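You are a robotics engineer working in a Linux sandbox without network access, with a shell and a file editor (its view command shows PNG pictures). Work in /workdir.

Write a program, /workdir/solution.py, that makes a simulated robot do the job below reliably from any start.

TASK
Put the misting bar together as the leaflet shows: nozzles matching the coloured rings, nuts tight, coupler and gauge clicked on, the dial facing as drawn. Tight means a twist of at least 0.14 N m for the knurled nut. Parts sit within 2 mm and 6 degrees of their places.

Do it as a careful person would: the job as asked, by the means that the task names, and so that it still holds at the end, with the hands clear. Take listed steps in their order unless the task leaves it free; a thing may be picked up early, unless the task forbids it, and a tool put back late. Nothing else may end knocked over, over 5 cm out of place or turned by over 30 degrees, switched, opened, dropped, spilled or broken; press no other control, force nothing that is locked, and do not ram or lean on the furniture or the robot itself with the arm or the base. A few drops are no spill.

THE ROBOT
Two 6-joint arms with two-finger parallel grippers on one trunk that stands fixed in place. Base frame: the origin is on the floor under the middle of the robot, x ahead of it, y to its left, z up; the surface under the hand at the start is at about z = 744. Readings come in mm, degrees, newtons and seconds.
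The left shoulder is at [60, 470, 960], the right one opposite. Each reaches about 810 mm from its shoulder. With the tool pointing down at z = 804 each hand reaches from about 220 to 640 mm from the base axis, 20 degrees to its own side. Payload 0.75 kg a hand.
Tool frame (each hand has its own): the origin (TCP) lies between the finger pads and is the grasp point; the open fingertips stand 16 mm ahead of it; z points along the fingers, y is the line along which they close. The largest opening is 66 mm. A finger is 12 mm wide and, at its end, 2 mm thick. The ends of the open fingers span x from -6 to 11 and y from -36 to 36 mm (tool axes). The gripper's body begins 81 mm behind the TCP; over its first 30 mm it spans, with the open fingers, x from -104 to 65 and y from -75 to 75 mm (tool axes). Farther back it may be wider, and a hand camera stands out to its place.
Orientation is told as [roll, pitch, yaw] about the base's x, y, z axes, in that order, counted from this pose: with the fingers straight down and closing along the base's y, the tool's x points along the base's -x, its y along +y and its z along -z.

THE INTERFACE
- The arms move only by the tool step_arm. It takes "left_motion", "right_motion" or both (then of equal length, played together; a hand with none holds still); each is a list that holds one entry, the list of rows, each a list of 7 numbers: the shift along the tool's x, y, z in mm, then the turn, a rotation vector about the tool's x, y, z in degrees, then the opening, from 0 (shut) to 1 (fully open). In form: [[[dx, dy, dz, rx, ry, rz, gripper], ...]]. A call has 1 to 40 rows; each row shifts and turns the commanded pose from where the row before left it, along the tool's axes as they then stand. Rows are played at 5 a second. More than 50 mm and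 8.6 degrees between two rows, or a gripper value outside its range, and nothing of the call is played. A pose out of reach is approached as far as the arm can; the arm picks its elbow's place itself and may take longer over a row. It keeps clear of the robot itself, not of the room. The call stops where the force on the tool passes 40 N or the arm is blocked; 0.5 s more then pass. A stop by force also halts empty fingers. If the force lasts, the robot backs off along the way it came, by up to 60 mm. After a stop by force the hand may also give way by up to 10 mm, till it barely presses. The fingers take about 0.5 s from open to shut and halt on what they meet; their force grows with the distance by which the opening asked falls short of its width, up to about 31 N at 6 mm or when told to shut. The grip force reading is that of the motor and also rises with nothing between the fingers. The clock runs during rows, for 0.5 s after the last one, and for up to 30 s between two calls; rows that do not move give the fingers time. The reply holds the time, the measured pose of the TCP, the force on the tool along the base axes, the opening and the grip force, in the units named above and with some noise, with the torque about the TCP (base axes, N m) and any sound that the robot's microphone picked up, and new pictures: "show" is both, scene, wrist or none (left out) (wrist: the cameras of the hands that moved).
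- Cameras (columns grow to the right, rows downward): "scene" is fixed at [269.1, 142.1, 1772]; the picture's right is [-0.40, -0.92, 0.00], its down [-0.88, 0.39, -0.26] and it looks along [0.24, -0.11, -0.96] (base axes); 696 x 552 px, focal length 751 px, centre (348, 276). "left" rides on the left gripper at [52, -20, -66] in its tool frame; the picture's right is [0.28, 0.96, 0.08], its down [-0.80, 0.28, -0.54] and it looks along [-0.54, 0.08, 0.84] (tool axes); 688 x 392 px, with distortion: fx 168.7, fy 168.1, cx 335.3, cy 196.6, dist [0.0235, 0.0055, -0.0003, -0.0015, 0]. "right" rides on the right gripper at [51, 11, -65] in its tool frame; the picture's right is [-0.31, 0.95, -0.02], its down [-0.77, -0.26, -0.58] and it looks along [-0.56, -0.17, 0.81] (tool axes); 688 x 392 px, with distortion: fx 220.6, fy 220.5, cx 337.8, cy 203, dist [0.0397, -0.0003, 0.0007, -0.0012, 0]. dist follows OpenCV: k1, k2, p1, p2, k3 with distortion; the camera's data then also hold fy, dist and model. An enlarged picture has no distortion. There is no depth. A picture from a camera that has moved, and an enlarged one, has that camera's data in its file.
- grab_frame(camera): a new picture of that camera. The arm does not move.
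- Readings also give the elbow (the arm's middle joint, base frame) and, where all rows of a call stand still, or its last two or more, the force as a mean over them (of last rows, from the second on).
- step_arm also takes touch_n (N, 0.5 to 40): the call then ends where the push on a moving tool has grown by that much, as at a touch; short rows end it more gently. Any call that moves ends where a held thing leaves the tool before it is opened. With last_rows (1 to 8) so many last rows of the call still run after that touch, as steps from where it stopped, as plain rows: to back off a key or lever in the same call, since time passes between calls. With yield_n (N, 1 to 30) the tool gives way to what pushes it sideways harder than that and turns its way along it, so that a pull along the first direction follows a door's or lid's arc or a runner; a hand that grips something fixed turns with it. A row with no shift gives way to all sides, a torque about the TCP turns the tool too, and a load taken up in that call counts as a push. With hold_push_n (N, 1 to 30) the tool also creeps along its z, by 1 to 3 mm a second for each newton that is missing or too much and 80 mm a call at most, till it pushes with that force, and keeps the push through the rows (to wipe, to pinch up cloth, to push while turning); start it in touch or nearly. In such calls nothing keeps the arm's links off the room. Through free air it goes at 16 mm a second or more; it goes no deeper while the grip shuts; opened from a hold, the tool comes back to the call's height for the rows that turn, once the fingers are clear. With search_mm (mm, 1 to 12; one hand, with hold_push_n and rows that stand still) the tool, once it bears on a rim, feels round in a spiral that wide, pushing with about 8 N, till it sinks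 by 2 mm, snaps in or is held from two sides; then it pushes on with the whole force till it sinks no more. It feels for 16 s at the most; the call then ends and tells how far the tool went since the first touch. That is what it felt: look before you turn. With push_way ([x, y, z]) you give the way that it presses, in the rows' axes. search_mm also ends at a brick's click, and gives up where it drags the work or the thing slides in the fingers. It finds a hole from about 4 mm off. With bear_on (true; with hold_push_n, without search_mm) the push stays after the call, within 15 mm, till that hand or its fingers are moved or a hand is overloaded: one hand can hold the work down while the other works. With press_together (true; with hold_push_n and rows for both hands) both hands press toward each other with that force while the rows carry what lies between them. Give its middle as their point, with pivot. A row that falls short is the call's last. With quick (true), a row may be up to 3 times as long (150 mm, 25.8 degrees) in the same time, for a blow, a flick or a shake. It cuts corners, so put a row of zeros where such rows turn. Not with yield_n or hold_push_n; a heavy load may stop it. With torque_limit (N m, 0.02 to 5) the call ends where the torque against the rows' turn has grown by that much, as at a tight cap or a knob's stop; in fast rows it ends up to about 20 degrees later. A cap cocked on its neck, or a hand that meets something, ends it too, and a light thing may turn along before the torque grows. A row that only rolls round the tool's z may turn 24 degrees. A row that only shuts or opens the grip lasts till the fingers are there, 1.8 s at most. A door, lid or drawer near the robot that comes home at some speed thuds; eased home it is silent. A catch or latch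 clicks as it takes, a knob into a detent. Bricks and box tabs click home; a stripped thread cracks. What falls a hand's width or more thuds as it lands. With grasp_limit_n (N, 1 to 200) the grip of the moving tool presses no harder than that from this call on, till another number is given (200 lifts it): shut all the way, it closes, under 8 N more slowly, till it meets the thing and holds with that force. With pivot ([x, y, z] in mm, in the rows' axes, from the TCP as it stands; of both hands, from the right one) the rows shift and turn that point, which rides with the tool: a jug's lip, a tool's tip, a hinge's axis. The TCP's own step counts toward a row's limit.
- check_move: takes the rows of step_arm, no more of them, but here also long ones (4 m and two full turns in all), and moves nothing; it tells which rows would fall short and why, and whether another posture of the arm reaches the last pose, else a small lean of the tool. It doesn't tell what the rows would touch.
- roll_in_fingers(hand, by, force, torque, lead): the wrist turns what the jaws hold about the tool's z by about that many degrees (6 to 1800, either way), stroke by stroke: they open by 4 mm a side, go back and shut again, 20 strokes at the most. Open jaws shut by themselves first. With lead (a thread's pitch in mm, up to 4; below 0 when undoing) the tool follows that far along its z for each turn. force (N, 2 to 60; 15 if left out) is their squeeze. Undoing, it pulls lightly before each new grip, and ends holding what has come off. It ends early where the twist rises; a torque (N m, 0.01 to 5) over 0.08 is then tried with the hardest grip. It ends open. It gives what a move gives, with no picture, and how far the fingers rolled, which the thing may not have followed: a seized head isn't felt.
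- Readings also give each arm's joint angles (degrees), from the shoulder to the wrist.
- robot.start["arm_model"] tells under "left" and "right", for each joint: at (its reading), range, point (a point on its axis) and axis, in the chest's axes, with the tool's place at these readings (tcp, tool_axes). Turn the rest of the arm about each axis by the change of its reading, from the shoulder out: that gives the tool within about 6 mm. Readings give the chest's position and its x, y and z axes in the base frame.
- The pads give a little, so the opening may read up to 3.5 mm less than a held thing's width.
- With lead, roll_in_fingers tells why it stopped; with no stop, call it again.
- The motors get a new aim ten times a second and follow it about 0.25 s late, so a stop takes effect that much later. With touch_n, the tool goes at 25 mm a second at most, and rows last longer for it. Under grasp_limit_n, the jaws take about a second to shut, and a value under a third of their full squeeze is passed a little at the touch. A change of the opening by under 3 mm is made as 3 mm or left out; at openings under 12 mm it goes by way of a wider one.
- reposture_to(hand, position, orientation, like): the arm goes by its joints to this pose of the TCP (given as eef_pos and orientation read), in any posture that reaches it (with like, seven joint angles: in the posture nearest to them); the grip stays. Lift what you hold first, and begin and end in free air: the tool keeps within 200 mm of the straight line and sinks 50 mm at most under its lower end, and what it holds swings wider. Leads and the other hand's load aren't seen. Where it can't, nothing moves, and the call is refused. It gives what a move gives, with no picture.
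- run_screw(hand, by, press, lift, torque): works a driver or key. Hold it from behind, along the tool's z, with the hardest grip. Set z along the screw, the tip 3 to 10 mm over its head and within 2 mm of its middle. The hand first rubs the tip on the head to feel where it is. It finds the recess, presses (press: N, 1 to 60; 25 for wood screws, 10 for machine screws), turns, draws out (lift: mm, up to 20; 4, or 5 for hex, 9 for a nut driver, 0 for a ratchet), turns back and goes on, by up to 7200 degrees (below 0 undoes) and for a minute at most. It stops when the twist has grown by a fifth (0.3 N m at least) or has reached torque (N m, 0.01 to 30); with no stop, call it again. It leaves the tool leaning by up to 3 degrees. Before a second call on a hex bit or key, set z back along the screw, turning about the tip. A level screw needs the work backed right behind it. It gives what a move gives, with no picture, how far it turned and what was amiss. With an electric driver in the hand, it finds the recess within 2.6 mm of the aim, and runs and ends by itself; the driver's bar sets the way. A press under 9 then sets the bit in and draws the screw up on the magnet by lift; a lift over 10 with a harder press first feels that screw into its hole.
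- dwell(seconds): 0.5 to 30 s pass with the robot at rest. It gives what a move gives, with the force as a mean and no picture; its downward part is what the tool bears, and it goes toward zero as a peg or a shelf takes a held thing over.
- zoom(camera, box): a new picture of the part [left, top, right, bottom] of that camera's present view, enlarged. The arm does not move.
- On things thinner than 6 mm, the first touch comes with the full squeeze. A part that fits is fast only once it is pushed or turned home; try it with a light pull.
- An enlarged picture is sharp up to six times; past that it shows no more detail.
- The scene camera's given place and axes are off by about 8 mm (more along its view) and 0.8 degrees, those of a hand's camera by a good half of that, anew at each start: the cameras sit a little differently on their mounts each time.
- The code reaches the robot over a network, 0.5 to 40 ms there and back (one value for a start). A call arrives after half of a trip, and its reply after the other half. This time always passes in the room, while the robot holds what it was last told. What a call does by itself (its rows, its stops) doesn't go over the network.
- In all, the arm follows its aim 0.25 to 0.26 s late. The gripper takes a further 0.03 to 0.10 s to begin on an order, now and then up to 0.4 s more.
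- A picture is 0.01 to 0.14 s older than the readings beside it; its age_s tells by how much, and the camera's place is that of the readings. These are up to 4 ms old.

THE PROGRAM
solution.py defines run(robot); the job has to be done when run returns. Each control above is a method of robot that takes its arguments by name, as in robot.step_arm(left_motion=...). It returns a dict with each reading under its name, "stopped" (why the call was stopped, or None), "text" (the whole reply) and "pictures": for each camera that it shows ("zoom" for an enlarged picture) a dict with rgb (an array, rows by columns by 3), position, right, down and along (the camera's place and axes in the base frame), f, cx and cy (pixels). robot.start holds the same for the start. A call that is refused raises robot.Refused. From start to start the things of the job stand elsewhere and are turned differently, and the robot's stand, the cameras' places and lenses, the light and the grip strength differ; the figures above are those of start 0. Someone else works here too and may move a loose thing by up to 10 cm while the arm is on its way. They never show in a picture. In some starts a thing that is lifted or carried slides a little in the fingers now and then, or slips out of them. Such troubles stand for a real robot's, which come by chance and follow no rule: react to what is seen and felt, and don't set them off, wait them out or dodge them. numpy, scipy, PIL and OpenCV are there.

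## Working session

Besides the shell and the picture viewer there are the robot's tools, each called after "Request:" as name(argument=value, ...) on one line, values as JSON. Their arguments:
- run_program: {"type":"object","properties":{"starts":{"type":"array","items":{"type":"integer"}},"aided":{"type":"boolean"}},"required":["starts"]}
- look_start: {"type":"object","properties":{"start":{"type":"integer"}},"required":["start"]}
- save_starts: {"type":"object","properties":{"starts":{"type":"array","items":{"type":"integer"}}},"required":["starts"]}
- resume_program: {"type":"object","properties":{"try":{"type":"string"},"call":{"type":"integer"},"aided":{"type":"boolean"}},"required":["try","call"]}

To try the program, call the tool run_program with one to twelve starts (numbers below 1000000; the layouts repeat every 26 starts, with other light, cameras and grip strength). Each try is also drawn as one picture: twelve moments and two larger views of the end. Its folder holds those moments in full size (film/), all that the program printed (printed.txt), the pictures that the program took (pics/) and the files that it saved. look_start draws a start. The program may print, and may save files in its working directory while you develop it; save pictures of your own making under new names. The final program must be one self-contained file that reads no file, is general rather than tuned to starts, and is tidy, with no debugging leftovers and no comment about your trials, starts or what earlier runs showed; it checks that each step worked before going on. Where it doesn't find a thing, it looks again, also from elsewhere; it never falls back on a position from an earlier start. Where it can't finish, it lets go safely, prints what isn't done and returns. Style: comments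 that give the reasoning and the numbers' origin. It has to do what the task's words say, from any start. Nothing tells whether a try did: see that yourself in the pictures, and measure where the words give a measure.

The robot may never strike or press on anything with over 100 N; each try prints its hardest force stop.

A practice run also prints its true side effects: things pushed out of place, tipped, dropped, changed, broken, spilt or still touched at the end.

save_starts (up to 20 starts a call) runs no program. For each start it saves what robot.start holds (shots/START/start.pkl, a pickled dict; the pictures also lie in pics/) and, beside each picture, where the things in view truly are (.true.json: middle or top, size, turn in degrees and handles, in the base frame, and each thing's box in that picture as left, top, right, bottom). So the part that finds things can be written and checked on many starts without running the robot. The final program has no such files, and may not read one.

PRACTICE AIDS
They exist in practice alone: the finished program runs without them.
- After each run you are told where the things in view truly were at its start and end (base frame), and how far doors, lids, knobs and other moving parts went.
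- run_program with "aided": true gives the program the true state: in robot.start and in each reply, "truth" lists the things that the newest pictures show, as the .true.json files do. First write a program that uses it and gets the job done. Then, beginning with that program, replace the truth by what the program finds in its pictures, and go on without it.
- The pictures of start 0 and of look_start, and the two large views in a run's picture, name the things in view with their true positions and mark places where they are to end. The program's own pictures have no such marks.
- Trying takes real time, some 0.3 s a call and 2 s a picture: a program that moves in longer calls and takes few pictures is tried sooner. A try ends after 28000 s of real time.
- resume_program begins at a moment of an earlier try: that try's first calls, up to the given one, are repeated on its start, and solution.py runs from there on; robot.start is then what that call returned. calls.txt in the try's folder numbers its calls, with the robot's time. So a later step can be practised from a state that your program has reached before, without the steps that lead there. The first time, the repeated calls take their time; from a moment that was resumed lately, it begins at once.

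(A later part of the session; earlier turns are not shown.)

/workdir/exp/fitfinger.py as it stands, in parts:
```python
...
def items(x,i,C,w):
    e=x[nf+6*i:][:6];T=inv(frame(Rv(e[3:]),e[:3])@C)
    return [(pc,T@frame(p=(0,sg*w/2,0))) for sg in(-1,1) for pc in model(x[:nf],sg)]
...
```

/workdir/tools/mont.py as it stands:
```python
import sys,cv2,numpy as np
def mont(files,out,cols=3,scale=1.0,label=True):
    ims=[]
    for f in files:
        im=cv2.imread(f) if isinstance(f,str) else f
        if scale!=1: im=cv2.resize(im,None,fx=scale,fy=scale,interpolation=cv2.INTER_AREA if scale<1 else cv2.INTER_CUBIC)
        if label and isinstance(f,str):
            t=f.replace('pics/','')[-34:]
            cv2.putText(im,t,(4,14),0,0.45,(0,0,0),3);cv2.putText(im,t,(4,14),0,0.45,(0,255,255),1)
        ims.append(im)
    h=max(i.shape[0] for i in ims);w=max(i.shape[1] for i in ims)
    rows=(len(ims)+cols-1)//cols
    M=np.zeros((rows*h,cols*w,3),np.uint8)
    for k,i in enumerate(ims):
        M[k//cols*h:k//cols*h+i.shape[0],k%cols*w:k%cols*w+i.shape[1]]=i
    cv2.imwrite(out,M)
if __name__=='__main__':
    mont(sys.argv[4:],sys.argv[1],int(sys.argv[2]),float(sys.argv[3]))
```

View /workdir/v/a.png

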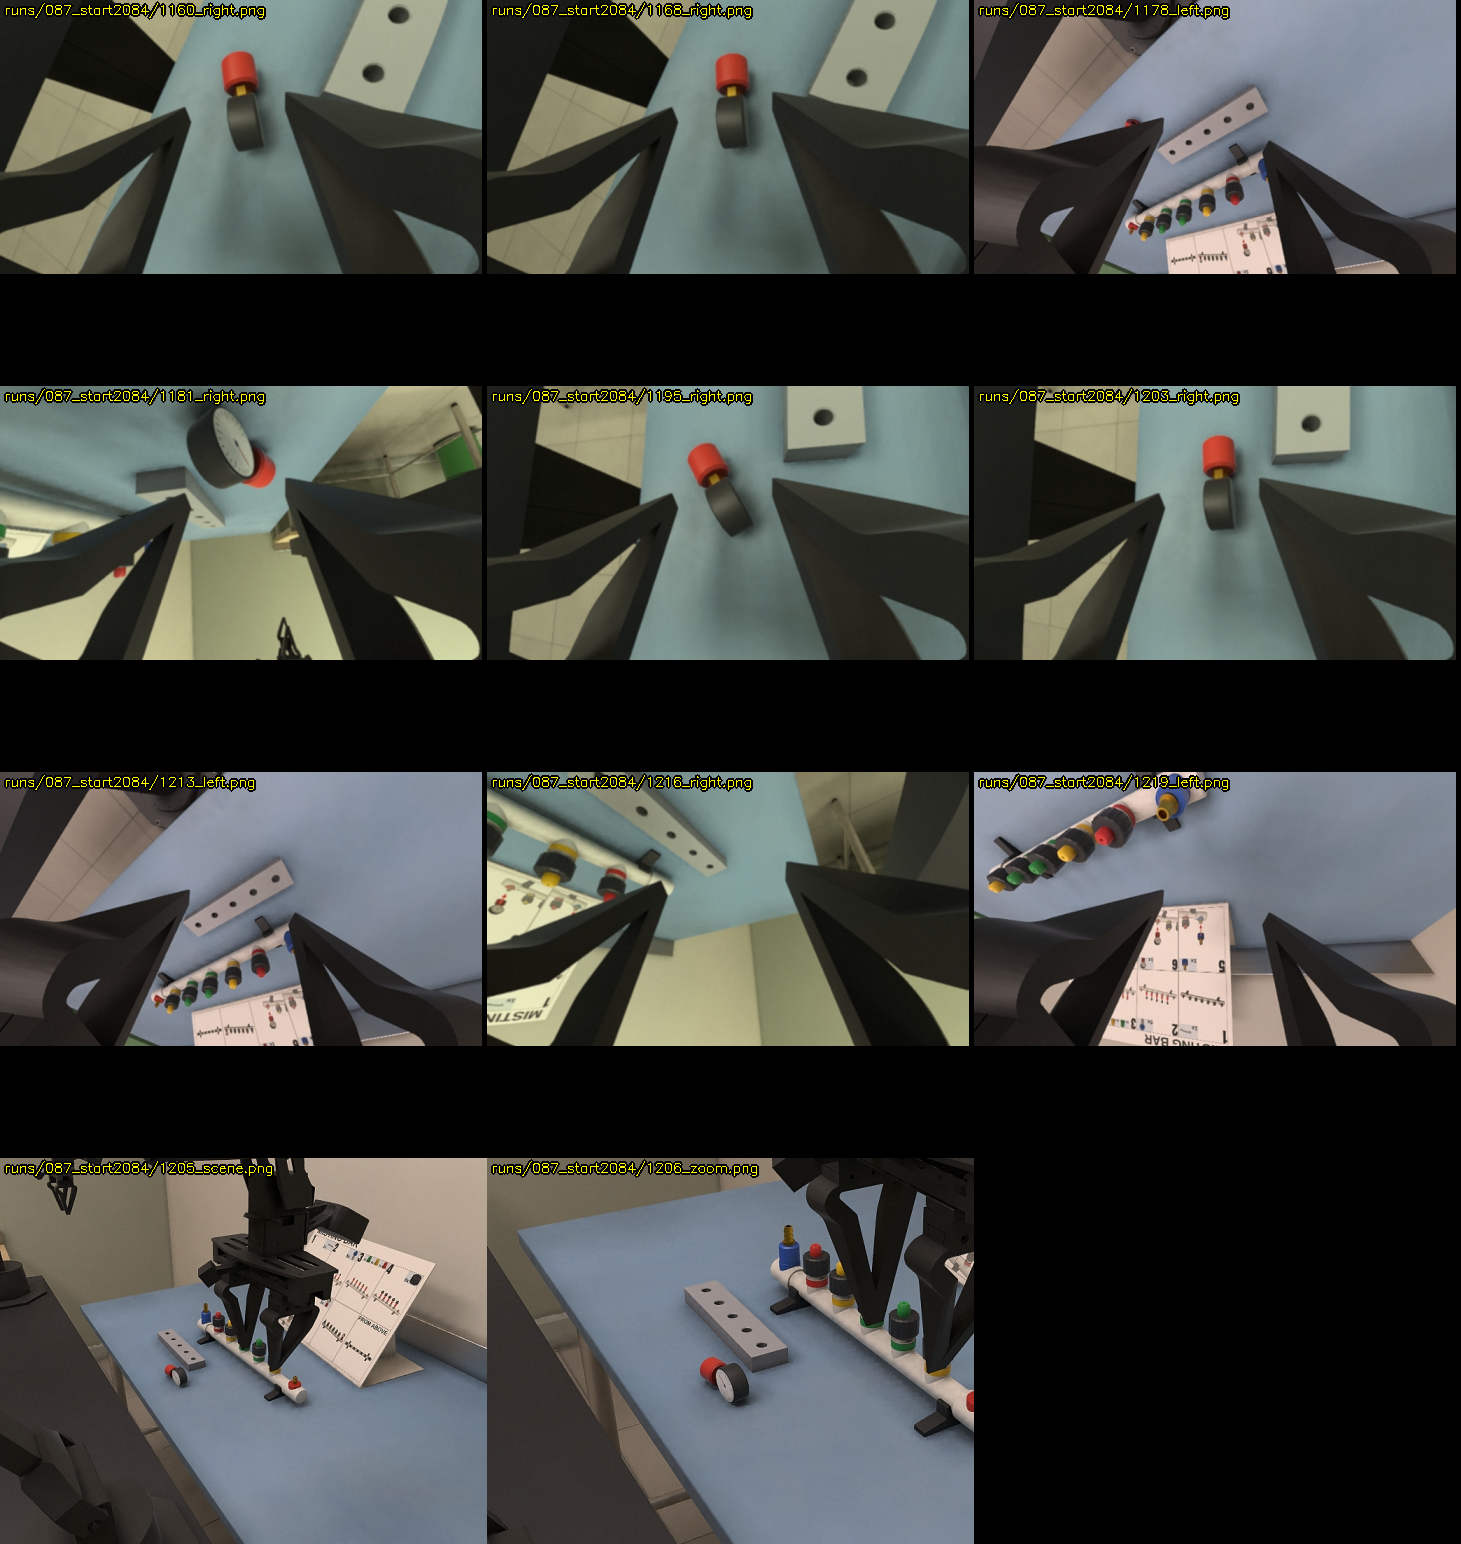

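```bash
cd /workdir && P=runs/087_start2084/pics; ls $P | grep png | sort -n | head -24 | tr '\n' ' '; rm -f v/a.png v/b.png; python3 tools/mont.py v/a.png 3 0.7 $P/009_zoom.png $P/1100_zoom.png $P/1110_right.png; P=runs/087_start2089/pics;  python3 tools/mont.py v/b.png 2 0.9 $P/385_right.png $P/386_zoom.png $P/398_right.png $P/402_right.png $P/405_zoom.png $P/419_left.png; cat src/b_shapes.py
```

```text
000_left.png 000_right.png 000_scene.png 001_scene.png 007_scene.png 008_zoom.png 009_zoom.png 010_zoom.png 011_zoom.png 012_zoom.png 014_zoom.png 017_left.png 020_left.png 023_left.png 025_zoom.png 027_zoom.png 032_right.png 035_right.png 038_right.png 040_zoom.png 042_zoom.png 047_left.png 057_left.png 058_zoom.png # ----------------------------------------------------------------------------------------------
# Shapes. Every thing is a few convex, one-coloured pieces. The sizes were measured on enlarged
# pictures. A part's frame has its origin in the middle of its lower end and z along its axis;
# the bar's lies on the table under its middle, with x from the blue end to the red one.
# ----------------------------------------------------------------------------------------------


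class Piece:
    def __init__(self, colour, corners):
        self.colour = colour
        self.corners = np.asarray(corners, float)
        self.planes = np.unique(ConvexHull(self.corners).equations.round(4), axis=0)


def lathe(colour, profile, place=np.eye(4), sides=40):
    """Round piece with the given (radius, height) profile."""
    even = 2 / (1 + np.cos(np.pi / sides))  # the polygon then straddles the true circle
    rings = [np.c_[ring(0, even * r, sides), np.full(sides, z)] for r, z in profile]
    return Piece(colour, apply(place, np.concatenate(rings)))


def block(colour, xs, ys, zs, place=np.eye(4)):
    return Piece(colour, apply(place, list(itertools.product(xs, ys, zs))))


def surface(pieces, spacing):
    """Points spread over the faces of some pieces."""
    shares = np.array([(a, b, 24 - a - b) for a in range(25) for b in range(25 - a)]) / 24
    points = np.concatenate([piece.corners for piece in pieces] + [
        (shares @ piece.corners[ConvexHull(piece.corners).simplices]).reshape(-1, 3) for piece in pieces])
    return points[np.unique(np.floor(points / spacing), axis=0, return_index=True)[1]]


RING_COLOURS = ("red", "yellow", "green", "green", "yellow")  # leaflet, from the blue end
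PORT_X = (-120, -60, 0, 60, 120)
PORT_TOP = 63.75
STUB_X = {"coupler": -188, "gauge": 188}
STUB_RADIUS = {"coupler": 6.7, "gauge": 4.96}
STUB_TOP = 61.9
COLLAR_TOP = 45.8
TUBE_HEIGHT = 25.8
NUT_HEIGHT = 21.35
NUT_RIMS = (7.6, 12.4)  # radii of the holes in a nut's top and bottom
GAUGE_HEAD = shift(z=48.8) @ spin("x", -90)
LEAFLET_LEAN = spin("y", 28)


def bar_shape():
    along = shift(z=TUBE_HEIGHT) @ spin("y", 90)
    # The tube is cut into lengths so that those behind a camera can be left out.
    cuts = np.linspace(-170, 170, 9)
    pieces = [lathe("white", [(13.5, a), (13.5, b)], along) for a, b in zip(cuts, cuts[1:])]
    for end in (-1, 1):
        cap = [(15.5, 165.8), (16.5, 166.8), (16.5, 210.5), (15, 212)]
        pieces.append(lathe("white", [(r, end * x) for r, x in cap], along))
        for section in ([(44.75, 0), (44.75, 5.5), (17.8, 11.4)], [(17.8, 0.1), (17.8, 25.5)]):
            pieces.append(Piece("black", [(end * 152 + dx, side * y, z) for y, z in section
                                          for dx in (-8.7, 8.7) for side in (-1, 1)]))
    for x, colour in zip(PORT_X, RING_COLOURS):
        pieces += [lathe("white", [(12.8, TUBE_HEIGHT), (12.8, 51.85), (11.05, 53.9)], shift(x)),
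                   lathe(colour, [(13.33, 42.2), (13.33, 51)], shift(x)),
                   lathe("white", [(11.05, 53.9), (11.05, 62.75), (10.3, PORT_TOP)], shift(x))]
    for kind, colour in (("coupler", "blue"), ("gauge", "red")):
        place, r = shift(STUB_X[kind]), STUB_RADIUS[kind]
        pieces += [lathe(colour, [(13.4, TUBE_HEIGHT), (13.4, 45.1), (12.7, COLLAR_TOP)], place),
                   lathe("brass", [(r, COLLAR_TOP), (r, 58.7), (r - 1.75, STUB_TOP)], place)]
    return pieces


@functools.lru_cache(maxsize=8)
def fingers_shape(width):
    """Both fingers in the tool frame: the two tip wedges, then the rear struts and knuckles."""
    def section(xs, ys, z):
        return [(x, y, z) for x in xs for y in ys]

    tip = section((-1.7, 8.3), (-0.12, 1.65), 16.2)
    middle = section((-18.2, 17.4), (4.47, 22.3), -30)
    root = section((-30.7, 10), (8, 38), -65)
    knuckle = [(14.6 + 12 * np.cos(a), y - slope * 12 * np.sin(a), -48.7 + 12 * np.sin(a))
               for a in np.arange(16) * np.pi / 8 for y, slope in ((7.1, 0.07), (27.5, 0.27))]
    return [Piece("black", np.add(corners, (0, width / 2, 0)) * (1, side, 1))
            for corners in (tip + middle, middle + root, knuckle) for side in (-1, 1)]


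def socket(colour):
    return lathe(colour, [(12.1, 0), (12.8, 0.7), (12.8, 21.3), (10.6, 23.35)])


SHAPES = {
    "bar": bar_shape(),
    "rack": [block("grey", (-100, 100), (-22, 22), (18, 18.1)),
             block("shade", (-100, 100), (-22, 22), (0, 18)),
             *(lathe("black", [(6, 18), (6, 18.2)], shift(x), sides=12) for x in range(-80, 81, 40))],
    "leaflet": [block("white", (0, 2), (-208, 208), (z, z + 25), LEAFLET_LEAN) for z in range(0, 300, 25)],
    # A gripper's rail, motor housing and wrist, in the tool frame.
    "gripper": [block("black", (-37, 35), (-77, 77), (-100, -69)),
                block("black", (-119, -35), (-27, 27), (-137, -91)),
                block("black", (-38, 38), (-38, 38), (-240, -100))],
    "strainer": [lathe("blue", [(8.92, 22), (8.92, 30.4), (8.42, 30.9)]),
                 lathe("blue", [(3.96, 30.9), (3.96, 35.45), (2.9, 36.9)]),
                 lathe("mesh", [(4.1, 0), (5.1, 1.5), (5.1, 22)])],
    "nut": [lathe("black", [(15.8, 0), (16.2, 1), (16.2, 19.65), (14.6, NUT_HEIGHT)])],
    "coupler": [socket("blue"),
                lathe("brass", [(7.8, 23.35), (7.8, 27.3)]),
                lathe("brass", [(5.65, 27.3), (5.65, 41.2), (4.7, 46.2)])],
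    # The dial is the head's face toward -y.
    "gauge": [socket("red"),
              lathe("brass", [(5.3, 23.35), (5.3, 34.4)]),
              lathe("black", [(18.4, -9), (19.4, -8), (19.4, 8), (18.4, 9)], GAUGE_HEAD),
              lathe("white", [(17.75, -9.25), (17.75, -9)], GAUGE_HEAD)],
    **{colour + " nozzle": [lathe(colour, [(8.96, 0), (8.96, 2.9)]),
                            lathe(colour, [(6.75, 2.9), (6.75, 16.1), (5, 18.9)])]
       for colour in sorted(set(RING_COLOURS))},
}

# Where the parts come to rest on the bar, as heights of their lower ends. From there three turns take
# a nut down onto the nozzle's flange, and a push takes coupler and gauge down onto their collars.
SEAT_HEIGHT = {"strainer": 41.75, "nozzle": 72.65, "nut": PORT_TOP, "coupler": 47.3, "gauge": 47.3}
NUT_HOME = 57.2
```

View /workdir/v/a.png

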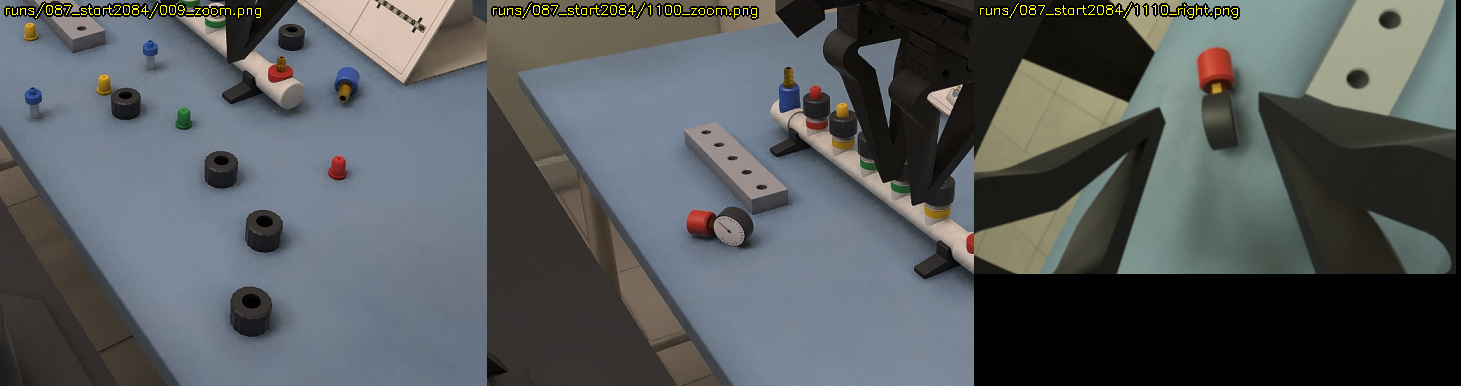

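View /workdir/v/b.png

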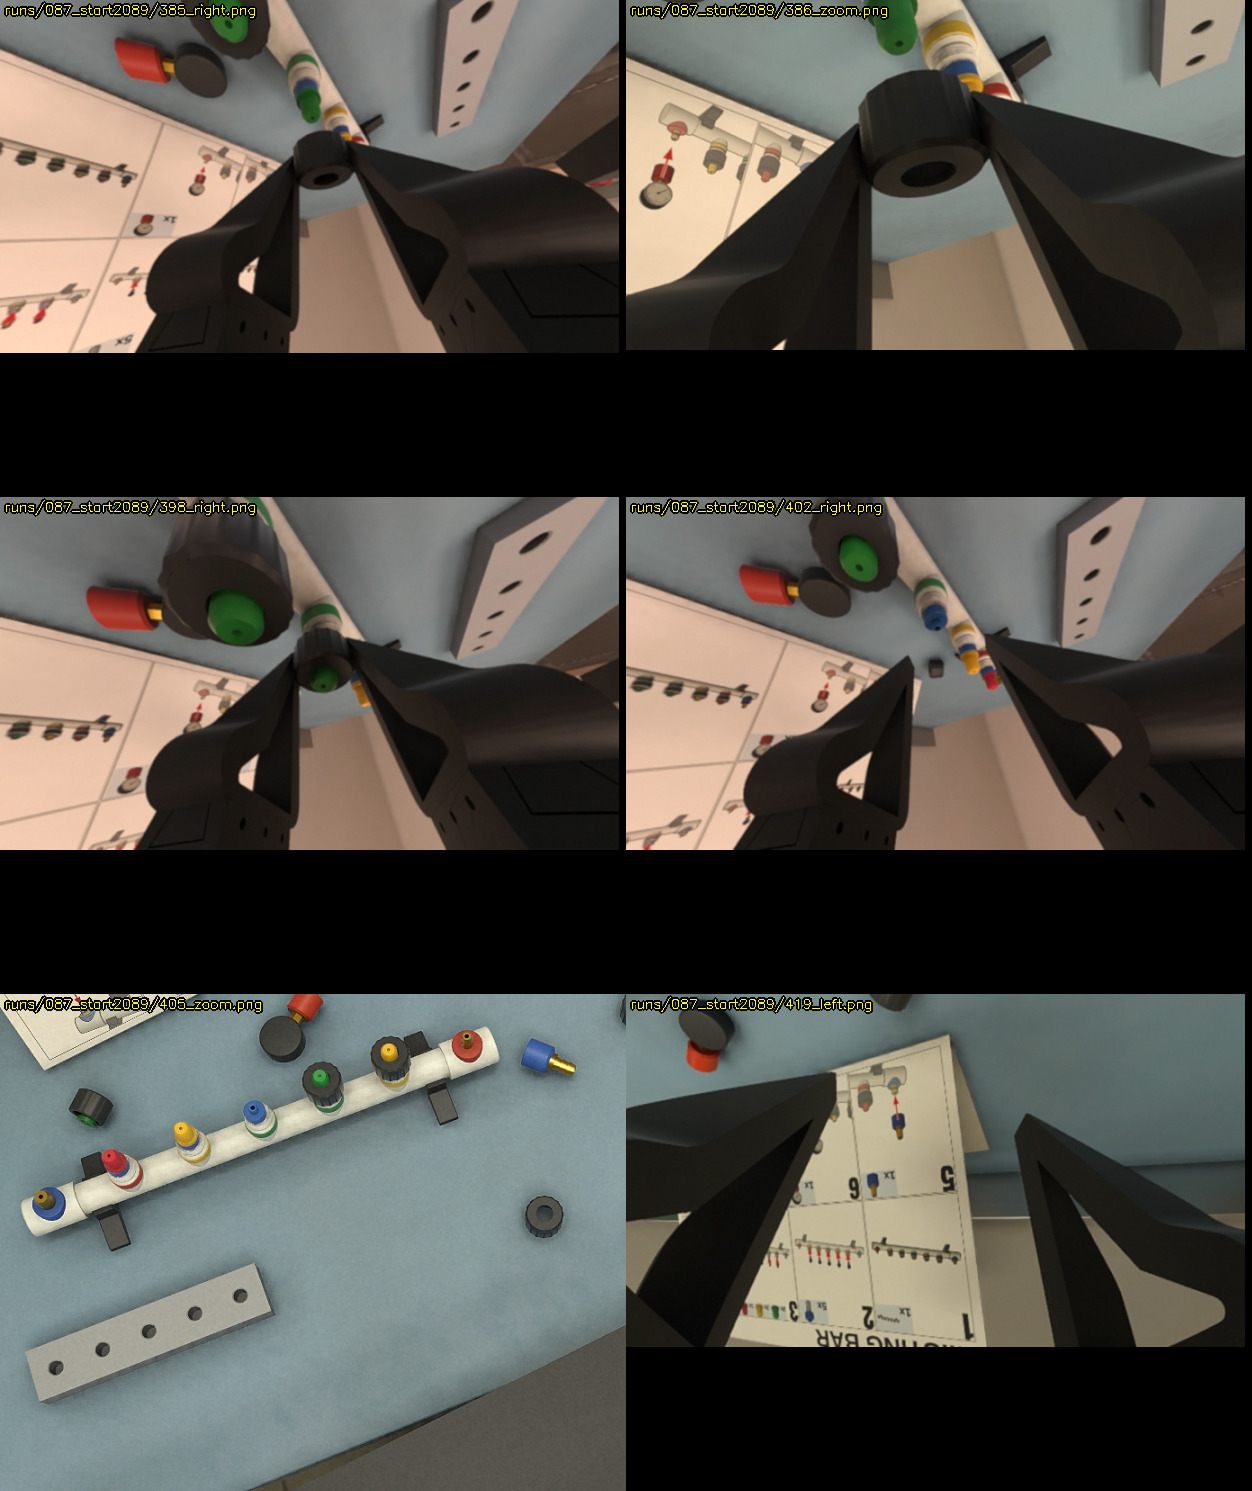

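```bash
cd /workdir && sed -n 335,362p runs/087_start2089/calls.txt | tr '\n' ';'; echo; cat exp/x23.py; cat runs/087_start2089/pics/398_right.json | head -c 600; ls runs/087_start2084/pics | head -5
```

```text
335 618.6 s step_arm;336 620.5 s step_arm;337 621.5 s step_arm;338 623.4 s step_arm;339 631.2 s step_arm;340 631.2 s grab_frame;341 631.5 s zoom;342 632.7 s step_arm;343 633.4 s step_arm;344 634.2 s step_arm;345 636.1 s step_arm;346 638.0 s step_arm;347 640.2 s step_arm;348 642.1 s step_arm;349 644.1 s step_arm;350 646.0 s step_arm;351 648.5 s step_arm;352 650.0 s step_arm;353 650.0 s grab_frame;354 652.1 s step_arm;355 653.2 s step_arm;356 655.3 s step_arm;357 655.4 s grab_frame;358 663.4 s step_arm;359 663.4 s grab_frame;360 663.7 s zoom;361 663.9 s zoom;362 664.0 s zoom;
def run(robot):
    j=restore(robot,'/workdir/runs/085_start2075/nut-60.pkl')
    h=j.hands[1];part=j.held_by(h)[0];seat=j.seats[11]
    for x in j.hands: x.read(robot.start);x.aim=x.reading.copy()
    j.bar.place=shift(-3,3.3)@j.bar.place
    goal=j.pose_for(part,j.bar.pose()@seat.place);print(difference(goal,h.pose()))
    j.bar.blur(JOSTLE);part.attach(j.bar,seat.place,seat.spread);seat.part=part
    j.follow_bar(h,inverse(j.bar.pose())@goal);j.let_go(h);j.inspect(h,seat)
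    print(open('log.txt').read())
--
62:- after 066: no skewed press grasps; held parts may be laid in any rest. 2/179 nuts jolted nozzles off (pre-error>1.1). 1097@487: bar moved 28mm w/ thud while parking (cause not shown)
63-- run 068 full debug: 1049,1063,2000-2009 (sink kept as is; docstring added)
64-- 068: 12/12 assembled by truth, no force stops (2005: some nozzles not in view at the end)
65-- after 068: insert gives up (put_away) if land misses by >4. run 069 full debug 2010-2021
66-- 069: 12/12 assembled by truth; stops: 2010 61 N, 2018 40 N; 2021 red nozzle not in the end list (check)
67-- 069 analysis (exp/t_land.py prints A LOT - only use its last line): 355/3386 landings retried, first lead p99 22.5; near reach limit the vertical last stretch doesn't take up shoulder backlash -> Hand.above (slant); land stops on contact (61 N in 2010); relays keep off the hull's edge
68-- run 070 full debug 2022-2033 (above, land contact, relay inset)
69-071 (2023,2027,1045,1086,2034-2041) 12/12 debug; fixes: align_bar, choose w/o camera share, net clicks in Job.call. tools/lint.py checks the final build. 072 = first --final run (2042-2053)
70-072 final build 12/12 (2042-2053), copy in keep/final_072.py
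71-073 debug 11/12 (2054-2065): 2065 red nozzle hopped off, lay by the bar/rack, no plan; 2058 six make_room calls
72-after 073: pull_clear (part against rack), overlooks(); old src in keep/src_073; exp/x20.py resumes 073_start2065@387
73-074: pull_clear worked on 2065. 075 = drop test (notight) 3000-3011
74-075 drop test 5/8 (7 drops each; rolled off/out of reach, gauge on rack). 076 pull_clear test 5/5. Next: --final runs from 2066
{"position": [430.4, -61.2, 854.8], "right": [-0.7668, 0.6291, 0.1269], "down": [0.3764, 0.2807, 0.8829], "along": [0.5199, 0.7248, -0.4521], "f": 183.1, "cx": 342.9, "cy": 200.8, "fy": 182.8, "dist": [0.0359, 0.0008, 0.0007, -0.0004, 0], "model": "radial", "age_s": 0.038}000_left.json
000_left.png
000_right.json
000_right.png
000_scene.json
```

```bash
cd /workdir && rm -f v/a.png; P=runs/087_start2084; python3 tools/mont.py v/a.png 2 0.8 $P/pics/000_scene.png $P/pics/008_zoom.png; ls $P/film
```

```text
00_0s.png
01_74s.png
02_167s.png
03_257s.png
04_508s.png
05_776s.png
06_1082s.png
07_1479s.png
08_2024s.png
09_2121s.png
10_2238s.png
11_2417s.png
```

View /workdir/v/a.png

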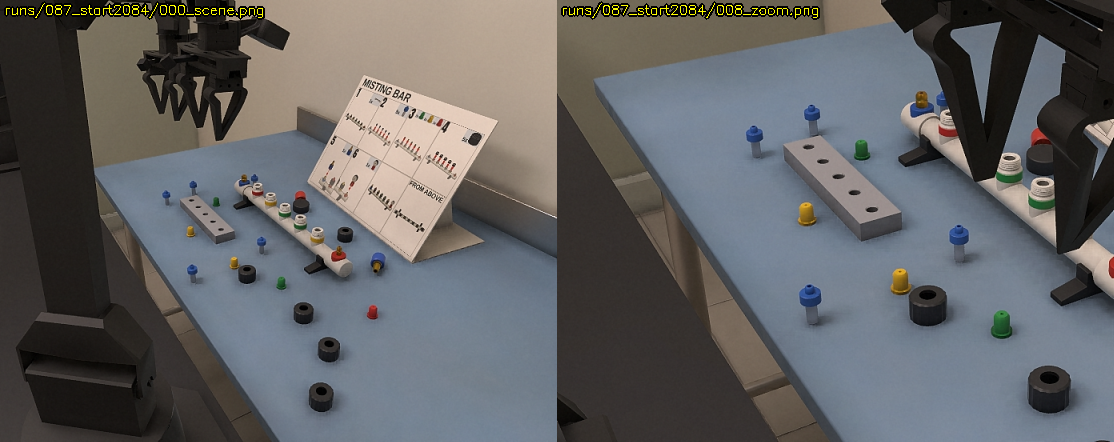

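```bash
cd /workdir && rm -f v/a.png; P=runs/087_start2084/pics; ls $P | grep png | sort -n | awk -F_ '$1>1050 && $1<1101' | tr '\n' ' '; python3 tools/mont.py v/a.png 2 0.9 $P/1066_left.png $P/1083_left.png $P/1084_zoom.png $P/1099_scene.png; sed -n 1003,1040p runs/087_start2084/calls.txt | tr '\n' ';'
cp solution.py keep/final_087.py
cat > solution.py <<'E'
def run(robot):
    def show(tag,r=None):
        r=r or robot.start
        t=robot.grab_frame(camera='right')['truth']
        t=t['things'] if isinstance(t,dict) else t
        print(tag,r['right_eef_pos'],r['right_orientation'],r['right_wrist_force'],r['right_gripper_width'])
        for x in t:
            if x['name']=='misting bar' or x['centre'][2]>790 and 'leaf' not in x['name']: print('   ',{k:v for k,v in x.items() if k not in('box','size','handles')})
    print(robot.start['text'][-400:])
    show('start')
    robot.zoom(camera='right',box=[260,90,460,230])
E
```

```text
1054_left.png 1055_zoom.png 1058_right.png 1066_left.png 1083_left.png 1099_scene.png 1100_zoom.png 1003 1980.0 s step_arm;1004 1981.0 s step_arm;1005 1982.3 s step_arm;1006 1985.2 s step_arm;1007 1988.1 s step_arm;1008 1988.9 s reposture_to;1009 1989.8 s step_arm;1010 1991.9 s step_arm;1011 1992.7 s reposture_to;1012 1993.6 s step_arm;1013 1995.7 s step_arm;1014 2004.4 s step_arm;1015 2010.5 s step_arm;1016 2010.6 s grab_frame;1017 2012.0 s step_arm;1018 2012.7 s step_arm;1019 2013.6 s step_arm;1020 2015.5 s step_arm;1021 2016.5 s step_arm;1022 2018.8 s step_arm;1023 2024.3 s step_arm;1024 2025.3 s step_arm;1025 2026.4 s step_arm;1026 2028.5 s step_arm;1027 2029.3 s reposture_to;1028 2030.0 s reposture_to;1029 2038.6 s step_arm;1030 2039.5 s step_arm;1031 2039.5 s grab_frame;1032 2039.9 s zoom;1033 2040.3 s zoom;1034 2040.7 s zoom;1035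 2041.2 s zoom;1036 2041.3 s zoom;1037 2041.4 s zoom;1038 2047.3 s step_arm;1039 2047.3 s grab_frame;1040 2055.3 s step_arm;[ WARN:0@0.031] global loadsave.cpp:275 findDecoder imread_('runs/087_start2084/pics/1084_zoom.png'): can't open/read file: check file path/integrity
Traceback (most recent call last):
  File "/workdir/tools/mont.py", line 18, in <module>
    mont(sys.argv[4:],sys.argv[1],int(sys.argv[2]),float(sys.argv[3]))
    ~~~~^^^^^^^^^^^^^^^^^^^^^^^^^^^^^^^^^^^^^^^^^^^^^^^^^^^^^^^^^^^^^^
  File "/workdir/tools/mont.py", line 6, in mont
    if scale!=1: im=cv2.resize(im,None,fx=scale,fy=scale,interpolation=cv2.INTER_AREA if scale<1 else cv2.INTER_CUBIC)
                    ~~~~~~~~~~^^^^^^^^^^^^^^^^^^^^^^^^^^^^^^^^^^^^^^^^^^^^^^^^^^^^^^^^^^^^^^^^^^^^^^^^^^^^^^^^^^^^^^^^
cv2.error: OpenCV(4.12.0) /io/opencv/modules/imgproc/src/resize.cpp:4208: error: (-215:Assertion failed) !ssize.empty() in function 'resize'
```

View /workdir/v/a.png

```text
The path /workdir/v/a.png does not exist. Please provide a valid path.
```

Request:
resume_program(try="087_start2089", call=352, aided=true)

```text
start 2089: the program ran to its end; ended at 650 s after 2 calls; force stops 0; side effects: mb nut4 is still touched; picture: runs/088_start2089/film.png
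truly, at the start (base frame, mm): misting bar middle [474.0, 2.0, 765.0], turned -94.0 degrees; strainer middle [300.0, 158.0, 751.0], turned -1.0 degrees; red nozzle middle [337.0, -47.0, 742.0], turned 145.0 degrees; strainer middle [325.0, -1.0, 751.0], turned -38.0 degrees; yellow nozzle middle [254.0, -15.0, 742.0], turned 8.0 degrees; strainer middle [556.0, 74.0, 751.0], turned 140.0 degrees; green nozzle middle [576.0, -186.0, 742.0], turned 99.0 degrees; strainer middle [568.0, 5.0, 751.0], turned 95.0 degrees; green nozzle middle [379.0, -63.0, 742.0], turned -19.0 degrees; strainer middle [399.0, 80.0, 751.0], turned -84.0 degrees; yellow nozzle middle [281.0, 111.0, 742.0], turned 152.0 degrees; knurled nut middle [351.0, -242.0, 744.0], turned -93.0 degrees; knurled nut middle [335.0, -339.0, 744.0], turned -2.0 degrees; knurled nut middle [435.0, -343.0, 744.0], turned 4.0 degrees; knurled nut middle [300.0, -178.0, 744.0], turned -72.0 degrees; knurled nut middle [203.0, -243.0, 744.0], turned 149.0 degrees
truly, at the end (base frame, mm): misting bar middle [473.0, 4.0, 765.0], turned -94.0 degrees; strainer middle [481.0, 124.0, 793.0], turned 41.0 degrees; red nozzle middle [481.0, 124.0, 815.0], turned 110.0 degrees; strainer middle [464.0, -115.0, 793.0], turned -123.0 degrees; strainer middle [473.0, 4.0, 794.0], turned 154.0 degrees; green nozzle middle [469.0, -55.0, 815.0], turned 101.0 degrees; strainer middle [468.0, -55.0, 793.0], turned 8.0 degrees; green nozzle middle [474.0, -3.0, 818.0], turned 12.0 degrees; strainer middle [477.0, 64.0, 793.0], turned 179.0 degrees; yellow nozzle middle [477.0, 64.0, 815.0], turned 102.0 degrees; knurled nut middle [464.0, -115.0, 808.0], turned 174.0 degrees; knurled nut middle [468.0, -56.0, 808.0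], turned -97.0 degrees; knurled nut middle [300.0, -178.0, 744.0], turned -72.0 degrees; knurled nut middle [475.0, -1.0, 810.0], turned 37.0 degrees; hose coupler middle [425.0, -248.0, 746.0], turned -140.0 degrees; pressure gauge middle [560.0, -56.0, 745.0], turned -147.0 degrees
-1.1, -22.7, 66.0]
right_wrist_force: [-3.5, -2.0, 3.4]
right_torque: [-0.14, 0.07, 0.02]
right_gripper_width: 31.0
right_grip_force: 28.7
right_joint angles: [47.1, 50.9, 0.0, 59.4, 8.3, 48.1, -23.1]
right_elbow: [243.9, -272.1, 1103.0]
right joints allow a turn about the tool's z of: [190.0, -150.0]
chest position: [0.1, 0.0, 960.0]
chest axes: [[1.0, 0.0, 0.0], [0.0, 1.0, 0.0], [0.0, 0.0, 1.0]]
start [470.7, 2.7, 814.6] [-1.1, -22.7, 66.0] [-3.5, -2.0, 3.4] 31.0
    {'name': 'misting bar', 'centre': [473.0, 4.0, 765.0], 'yaw': -94.0, 'tilt': 0, 'foot_top_z': [733.0, 797.0]}
    {'name': 'strainer', 'centre': [481.0, 124.0, 793.0], 'yaw': 41.0, 'tilt': 0, 'foot_top_z': [775.0, 812.0]}
    {'name': 'red nozzle', 'centre': [481.0, 124.0, 815.0], 'yaw': 110.0, 'tilt': 0, 'foot_top_z': [806.0, 825.0]}
    {'name': 'strainer', 'centre': [464.0, -115.0, 793.0], 'yaw': -123.0, 'tilt': 0, 'foot_top_z': [775.0, 812.0]}
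    {'name': 'yellow nozzle', 'centre': [464.0, -115.0, 815.0], 'yaw': 142.0, 'tilt': 0, 'foot_top_z': [806.0, 825.0]}
    {'name': 'strainer', 'centre': [473.0, 4.0, 794.0], 'yaw': 154.0, 'tilt': 6, 'foot_top_z': [775.0, 814.0]}
    {'name': 'green nozzle', 'centre': [469.0, -55.0, 815.0], 'yaw': 101.0, 'tilt': 0, 'foot_top_z': [806.0, 825.0]}
    {'name': 'strainer', 'centre': [468.0, -55.0, 793.0], 'yaw': 8.0, 'tilt': 0, 'foot_top_z': [775.0, 812.0]}
    {'name': 'green nozzle', 'centre': [474.0, -3.0, 818.0], 'yaw': 12.0, 'tilt': 27, 'foot_top_z': [805.0, 832.0]}
    {'name': 'strainer', 'centre': [477.0, 64.0, 793.0], 'yaw': 179.0, 'tilt': 0, 'foot_top_z': [775.0, 812.0]}
    {'name': 'yellow nozzle', 'centre': [477.0, 64.0, 815.0], 'yaw': 102.0, 'tilt': 0, 'foot_top_z': [806.0, 825.0]}
    {'name': 'knurled nut', 'centre': [464.0, -115.0, 808.0], 'yaw': 174.0, 'tilt': 0, 'foot_top_z': [797.0, 818.0]}
    {'name': 'knurled nut', 'centre': [468.0, -56.0, 808.0], 'yaw': -97.0, 'tilt': 0, 'foot_top_z': [797.0, 818.0]}
    {'name': 'knurled nut', 'centre': [475.0, -1.0, 810.0], 'yaw': 37.0, 'tilt': 17, 'foot_top_z': [793.0, 826.0]}
```

```bash
cd /workdir; rm -f v/a.png; P=runs/087_start2084/pics; python3 tools/mont.py v/a.png 2 0.9 $P/1066_left.png $P/1083_left.png
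cat > solution.py <<'E'
def run(robot):
    r=robot.start
    t=robot.grab_frame(camera='right')['truth']
    t=t['things'] if isinstance(t,dict) else t
    print(r['right_eef_pos'],r['right_orientation'],r['right_wrist_force'],r['right_joint angles'])
    for x in t:
        if abs(x['centre'][1])<20 and abs(x['centre'][0]-473)<20: print('   ',x['name'],x['centre'],x['tilt'])
E
```

```text
(no output)
```

View /workdir/v/a.png

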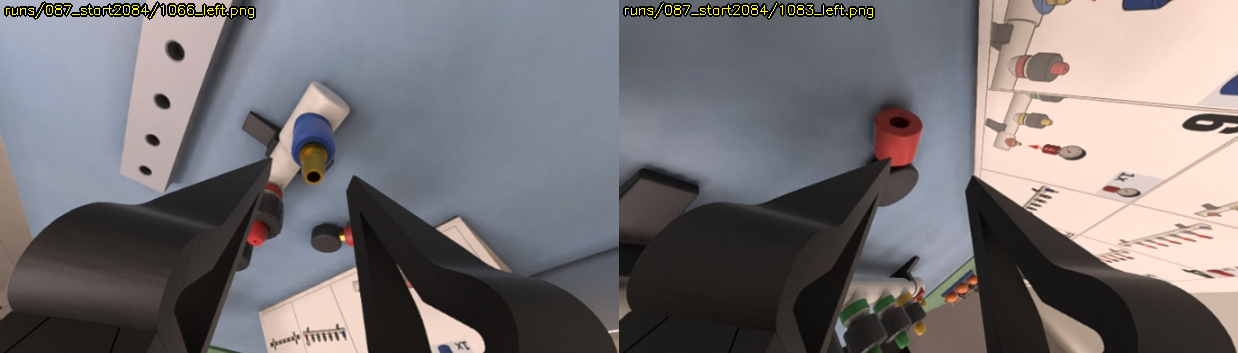

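Request:
resume_program(try="087_start2089", call=348, aided=true)

```text
start 2089: the program ran to its end; ended at 642 s after 1 calls; force stops 0; side effects: mb nut4 is still touched; picture: runs/089_start2089/film.png
truly, at the start (base frame, mm): misting bar middle [474.0, 2.0, 765.0], turned -94.0 degrees; strainer middle [300.0, 158.0, 751.0], turned -1.0 degrees; red nozzle middle [337.0, -47.0, 742.0], turned 145.0 degrees; strainer middle [325.0, -1.0, 751.0], turned -38.0 degrees; yellow nozzle middle [254.0, -15.0, 742.0], turned 8.0 degrees; strainer middle [556.0, 74.0, 751.0], turned 140.0 degrees; green nozzle middle [576.0, -186.0, 742.0], turned 99.0 degrees; strainer middle [568.0, 5.0, 751.0], turned 95.0 degrees; green nozzle middle [379.0, -63.0, 742.0], turned -19.0 degrees; strainer middle [399.0, 80.0, 751.0], turned -84.0 degrees; yellow nozzle middle [281.0, 111.0, 742.0], turned 152.0 degrees; knurled nut middle [351.0, -242.0, 744.0], turned -93.0 degrees; knurled nut middle [335.0, -339.0, 744.0], turned -2.0 degrees; knurled nut middle [435.0, -343.0, 744.0], turned 4.0 degrees; knurled nut middle [300.0, -178.0, 744.0], turned -72.0 degrees; knurled nut middle [203.0, -243.0, 744.0], turned 149.0 degrees
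truly, at the end (base frame, mm): misting bar middle [475.0, 2.0, 765.0], turned -94.0 degrees; strainer middle [484.0, 122.0, 793.0], turned 35.0 degrees; red nozzle middle [484.0, 122.0, 815.0], turned 111.0 degrees; strainer middle [465.0, -118.0, 793.0], turned -133.0 degrees; strainer middle [475.0, 2.0, 793.0], turned 135.0 degrees; green nozzle middle [470.0, -58.0, 815.0], turned 116.0 degrees; strainer middle [470.0, -58.0, 793.0], turned 12.0 degrees; green nozzle middle [475.0, 2.0, 815.0], turned 15.0 degrees; strainer middle [479.0, 62.0, 793.0], turned -178.0 degrees; yellow nozzle middle [478.0, 61.0, 815.0], turned 108.0 degrees; knurled nut middle [466.0, -118.0, 808.0], turned 174.0 degrees; knurled nut middle [470.0, -58.0, 808.0], turned -97.0 degrees; knurled nut middle [300.0, -178.0, 744.0], turned -72.0 degrees; knurled nut middle [475.0, 1.0, 822.0], turned 35.0 degrees; hose coupler middle [425.0, -248.0, 746.0], turned -140.0 degrees; pressure gauge middle [560.0, -56.0, 745.0], turned -147.0 degrees
[470.0, 2.9, 829.3] [-1.4, -22.7, 66.3] [-3.0, -1.5, 2.2] [47.2, 49.5, 0.0, 59.1, 7.7, 49.7, -22.7]
    misting bar [475.0, 2.0, 765.0] 0
    strainer [475.0, 2.0, 793.0] 0
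    green nozzle [475.0, 2.0, 815.0] 0
    knurled nut [475.0, 1.0, 822.0] 1
```

Request:
resume_program(try="087_start2089", call=350, aided=true)

```text
start 2089: the program ran to its end; ended at 646 s after 1 calls; force stops 0; side effects: mb nut4 is still touched; picture: runs/090_start2089/film.png
truly, at the start (base frame, mm): misting bar middle [474.0, 2.0, 765.0], turned -94.0 degrees; strainer middle [300.0, 158.0, 751.0], turned -1.0 degrees; red nozzle middle [337.0, -47.0, 742.0], turned 145.0 degrees; strainer middle [325.0, -1.0, 751.0], turned -38.0 degrees; yellow nozzle middle [254.0, -15.0, 742.0], turned 8.0 degrees; strainer middle [556.0, 74.0, 751.0], turned 140.0 degrees; green nozzle middle [576.0, -186.0, 742.0], turned 99.0 degrees; strainer middle [568.0, 5.0, 751.0], turned 95.0 degrees; green nozzle middle [379.0, -63.0, 742.0], turned -19.0 degrees; strainer middle [399.0, 80.0, 751.0], turned -84.0 degrees; yellow nozzle middle [281.0, 111.0, 742.0], turned 152.0 degrees; knurled nut middle [351.0, -242.0, 744.0], turned -93.0 degrees; knurled nut middle [335.0, -339.0, 744.0], turned -2.0 degrees; knurled nut middle [435.0, -343.0, 744.0], turned 4.0 degrees; knurled nut middle [300.0, -178.0, 744.0], turned -72.0 degrees; knurled nut middle [203.0, -243.0, 744.0], turned 149.0 degrees
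truly, at the end (base frame, mm): misting bar middle [475.0, 2.0, 765.0], turned -94.0 degrees; strainer middle [484.0, 122.0, 793.0], turned 35.0 degrees; red nozzle middle [484.0, 122.0, 815.0], turned 111.0 degrees; strainer middle [475.0, 2.0, 793.0], turned 135.0 degrees; green nozzle middle [470.0, -58.0, 815.0], turned 116.0 degrees; green nozzle middle [475.0, 1.0, 815.0], turned 15.0 degrees; strainer middle [479.0, 62.0, 793.0], turned -178.0 degrees; yellow nozzle middle [478.0, 61.0, 815.0], turned 108.0 degrees; knurled nut middle [470.0, -58.0, 808.0], turned -97.0 degrees; knurled nut middle [300.0, -178.0, 744.0], turned -72.0 degrees; knurled nut middle [475.0, 1.0, 814.0], turned 35.0 degrees; hose coupler middle [425.0, -248.0, 746.0], turned -140.0 degrees; pressure gauge middle [560.0, -56.0, 745.0], turned -147.0 degrees; strainer holder middle [356.0, 161.0, 743.0], turned -94.0 degrees; leaflet middle [730.0, -43.0, 866.0], turned -87.0 degrees
[470.3, 2.5, 820.7] [-1.5, -22.8, 66.2] [-2.7, -1.4, 2.3] [47.2, 50.2, 0.0, 59.6, 7.8, 48.5, -22.8]
    misting bar [475.0, 2.0, 765.0] 0
    strainer [475.0, 2.0, 793.0] 0
    green nozzle [475.0, 1.0, 815.0] 0
    knurled nut [475.0, 1.0, 814.0] 1
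```

```bash
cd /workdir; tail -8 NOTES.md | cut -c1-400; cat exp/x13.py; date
```

```text
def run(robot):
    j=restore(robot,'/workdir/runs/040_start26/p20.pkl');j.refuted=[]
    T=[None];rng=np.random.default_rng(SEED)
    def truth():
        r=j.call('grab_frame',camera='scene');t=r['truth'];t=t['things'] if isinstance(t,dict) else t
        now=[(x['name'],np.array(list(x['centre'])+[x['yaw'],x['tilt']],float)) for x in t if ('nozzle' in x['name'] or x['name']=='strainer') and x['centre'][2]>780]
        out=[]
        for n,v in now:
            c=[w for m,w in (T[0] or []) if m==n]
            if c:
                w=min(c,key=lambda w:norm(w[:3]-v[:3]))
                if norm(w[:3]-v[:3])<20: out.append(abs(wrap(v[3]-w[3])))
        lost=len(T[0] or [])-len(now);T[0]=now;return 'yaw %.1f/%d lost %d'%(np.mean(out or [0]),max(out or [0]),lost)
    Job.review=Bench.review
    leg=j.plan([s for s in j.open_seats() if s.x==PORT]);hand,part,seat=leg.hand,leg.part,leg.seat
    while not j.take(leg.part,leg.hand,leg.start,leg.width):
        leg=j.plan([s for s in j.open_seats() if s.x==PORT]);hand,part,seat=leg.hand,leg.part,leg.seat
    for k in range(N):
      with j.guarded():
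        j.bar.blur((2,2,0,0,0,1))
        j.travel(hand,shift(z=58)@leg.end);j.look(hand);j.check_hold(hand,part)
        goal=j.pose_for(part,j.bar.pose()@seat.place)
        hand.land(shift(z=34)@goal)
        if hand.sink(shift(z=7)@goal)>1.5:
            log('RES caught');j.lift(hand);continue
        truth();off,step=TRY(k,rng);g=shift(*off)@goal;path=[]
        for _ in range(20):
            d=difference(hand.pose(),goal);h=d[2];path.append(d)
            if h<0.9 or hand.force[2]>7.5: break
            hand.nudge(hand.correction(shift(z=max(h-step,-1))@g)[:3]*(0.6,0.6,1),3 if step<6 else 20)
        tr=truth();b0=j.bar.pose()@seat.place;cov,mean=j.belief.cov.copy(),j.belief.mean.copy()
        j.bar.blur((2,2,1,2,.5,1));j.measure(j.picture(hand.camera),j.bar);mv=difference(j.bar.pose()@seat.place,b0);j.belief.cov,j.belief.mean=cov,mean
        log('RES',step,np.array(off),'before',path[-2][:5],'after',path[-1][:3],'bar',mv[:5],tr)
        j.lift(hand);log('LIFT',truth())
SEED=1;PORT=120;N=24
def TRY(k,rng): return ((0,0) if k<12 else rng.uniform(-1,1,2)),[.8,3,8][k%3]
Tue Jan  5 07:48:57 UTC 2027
```

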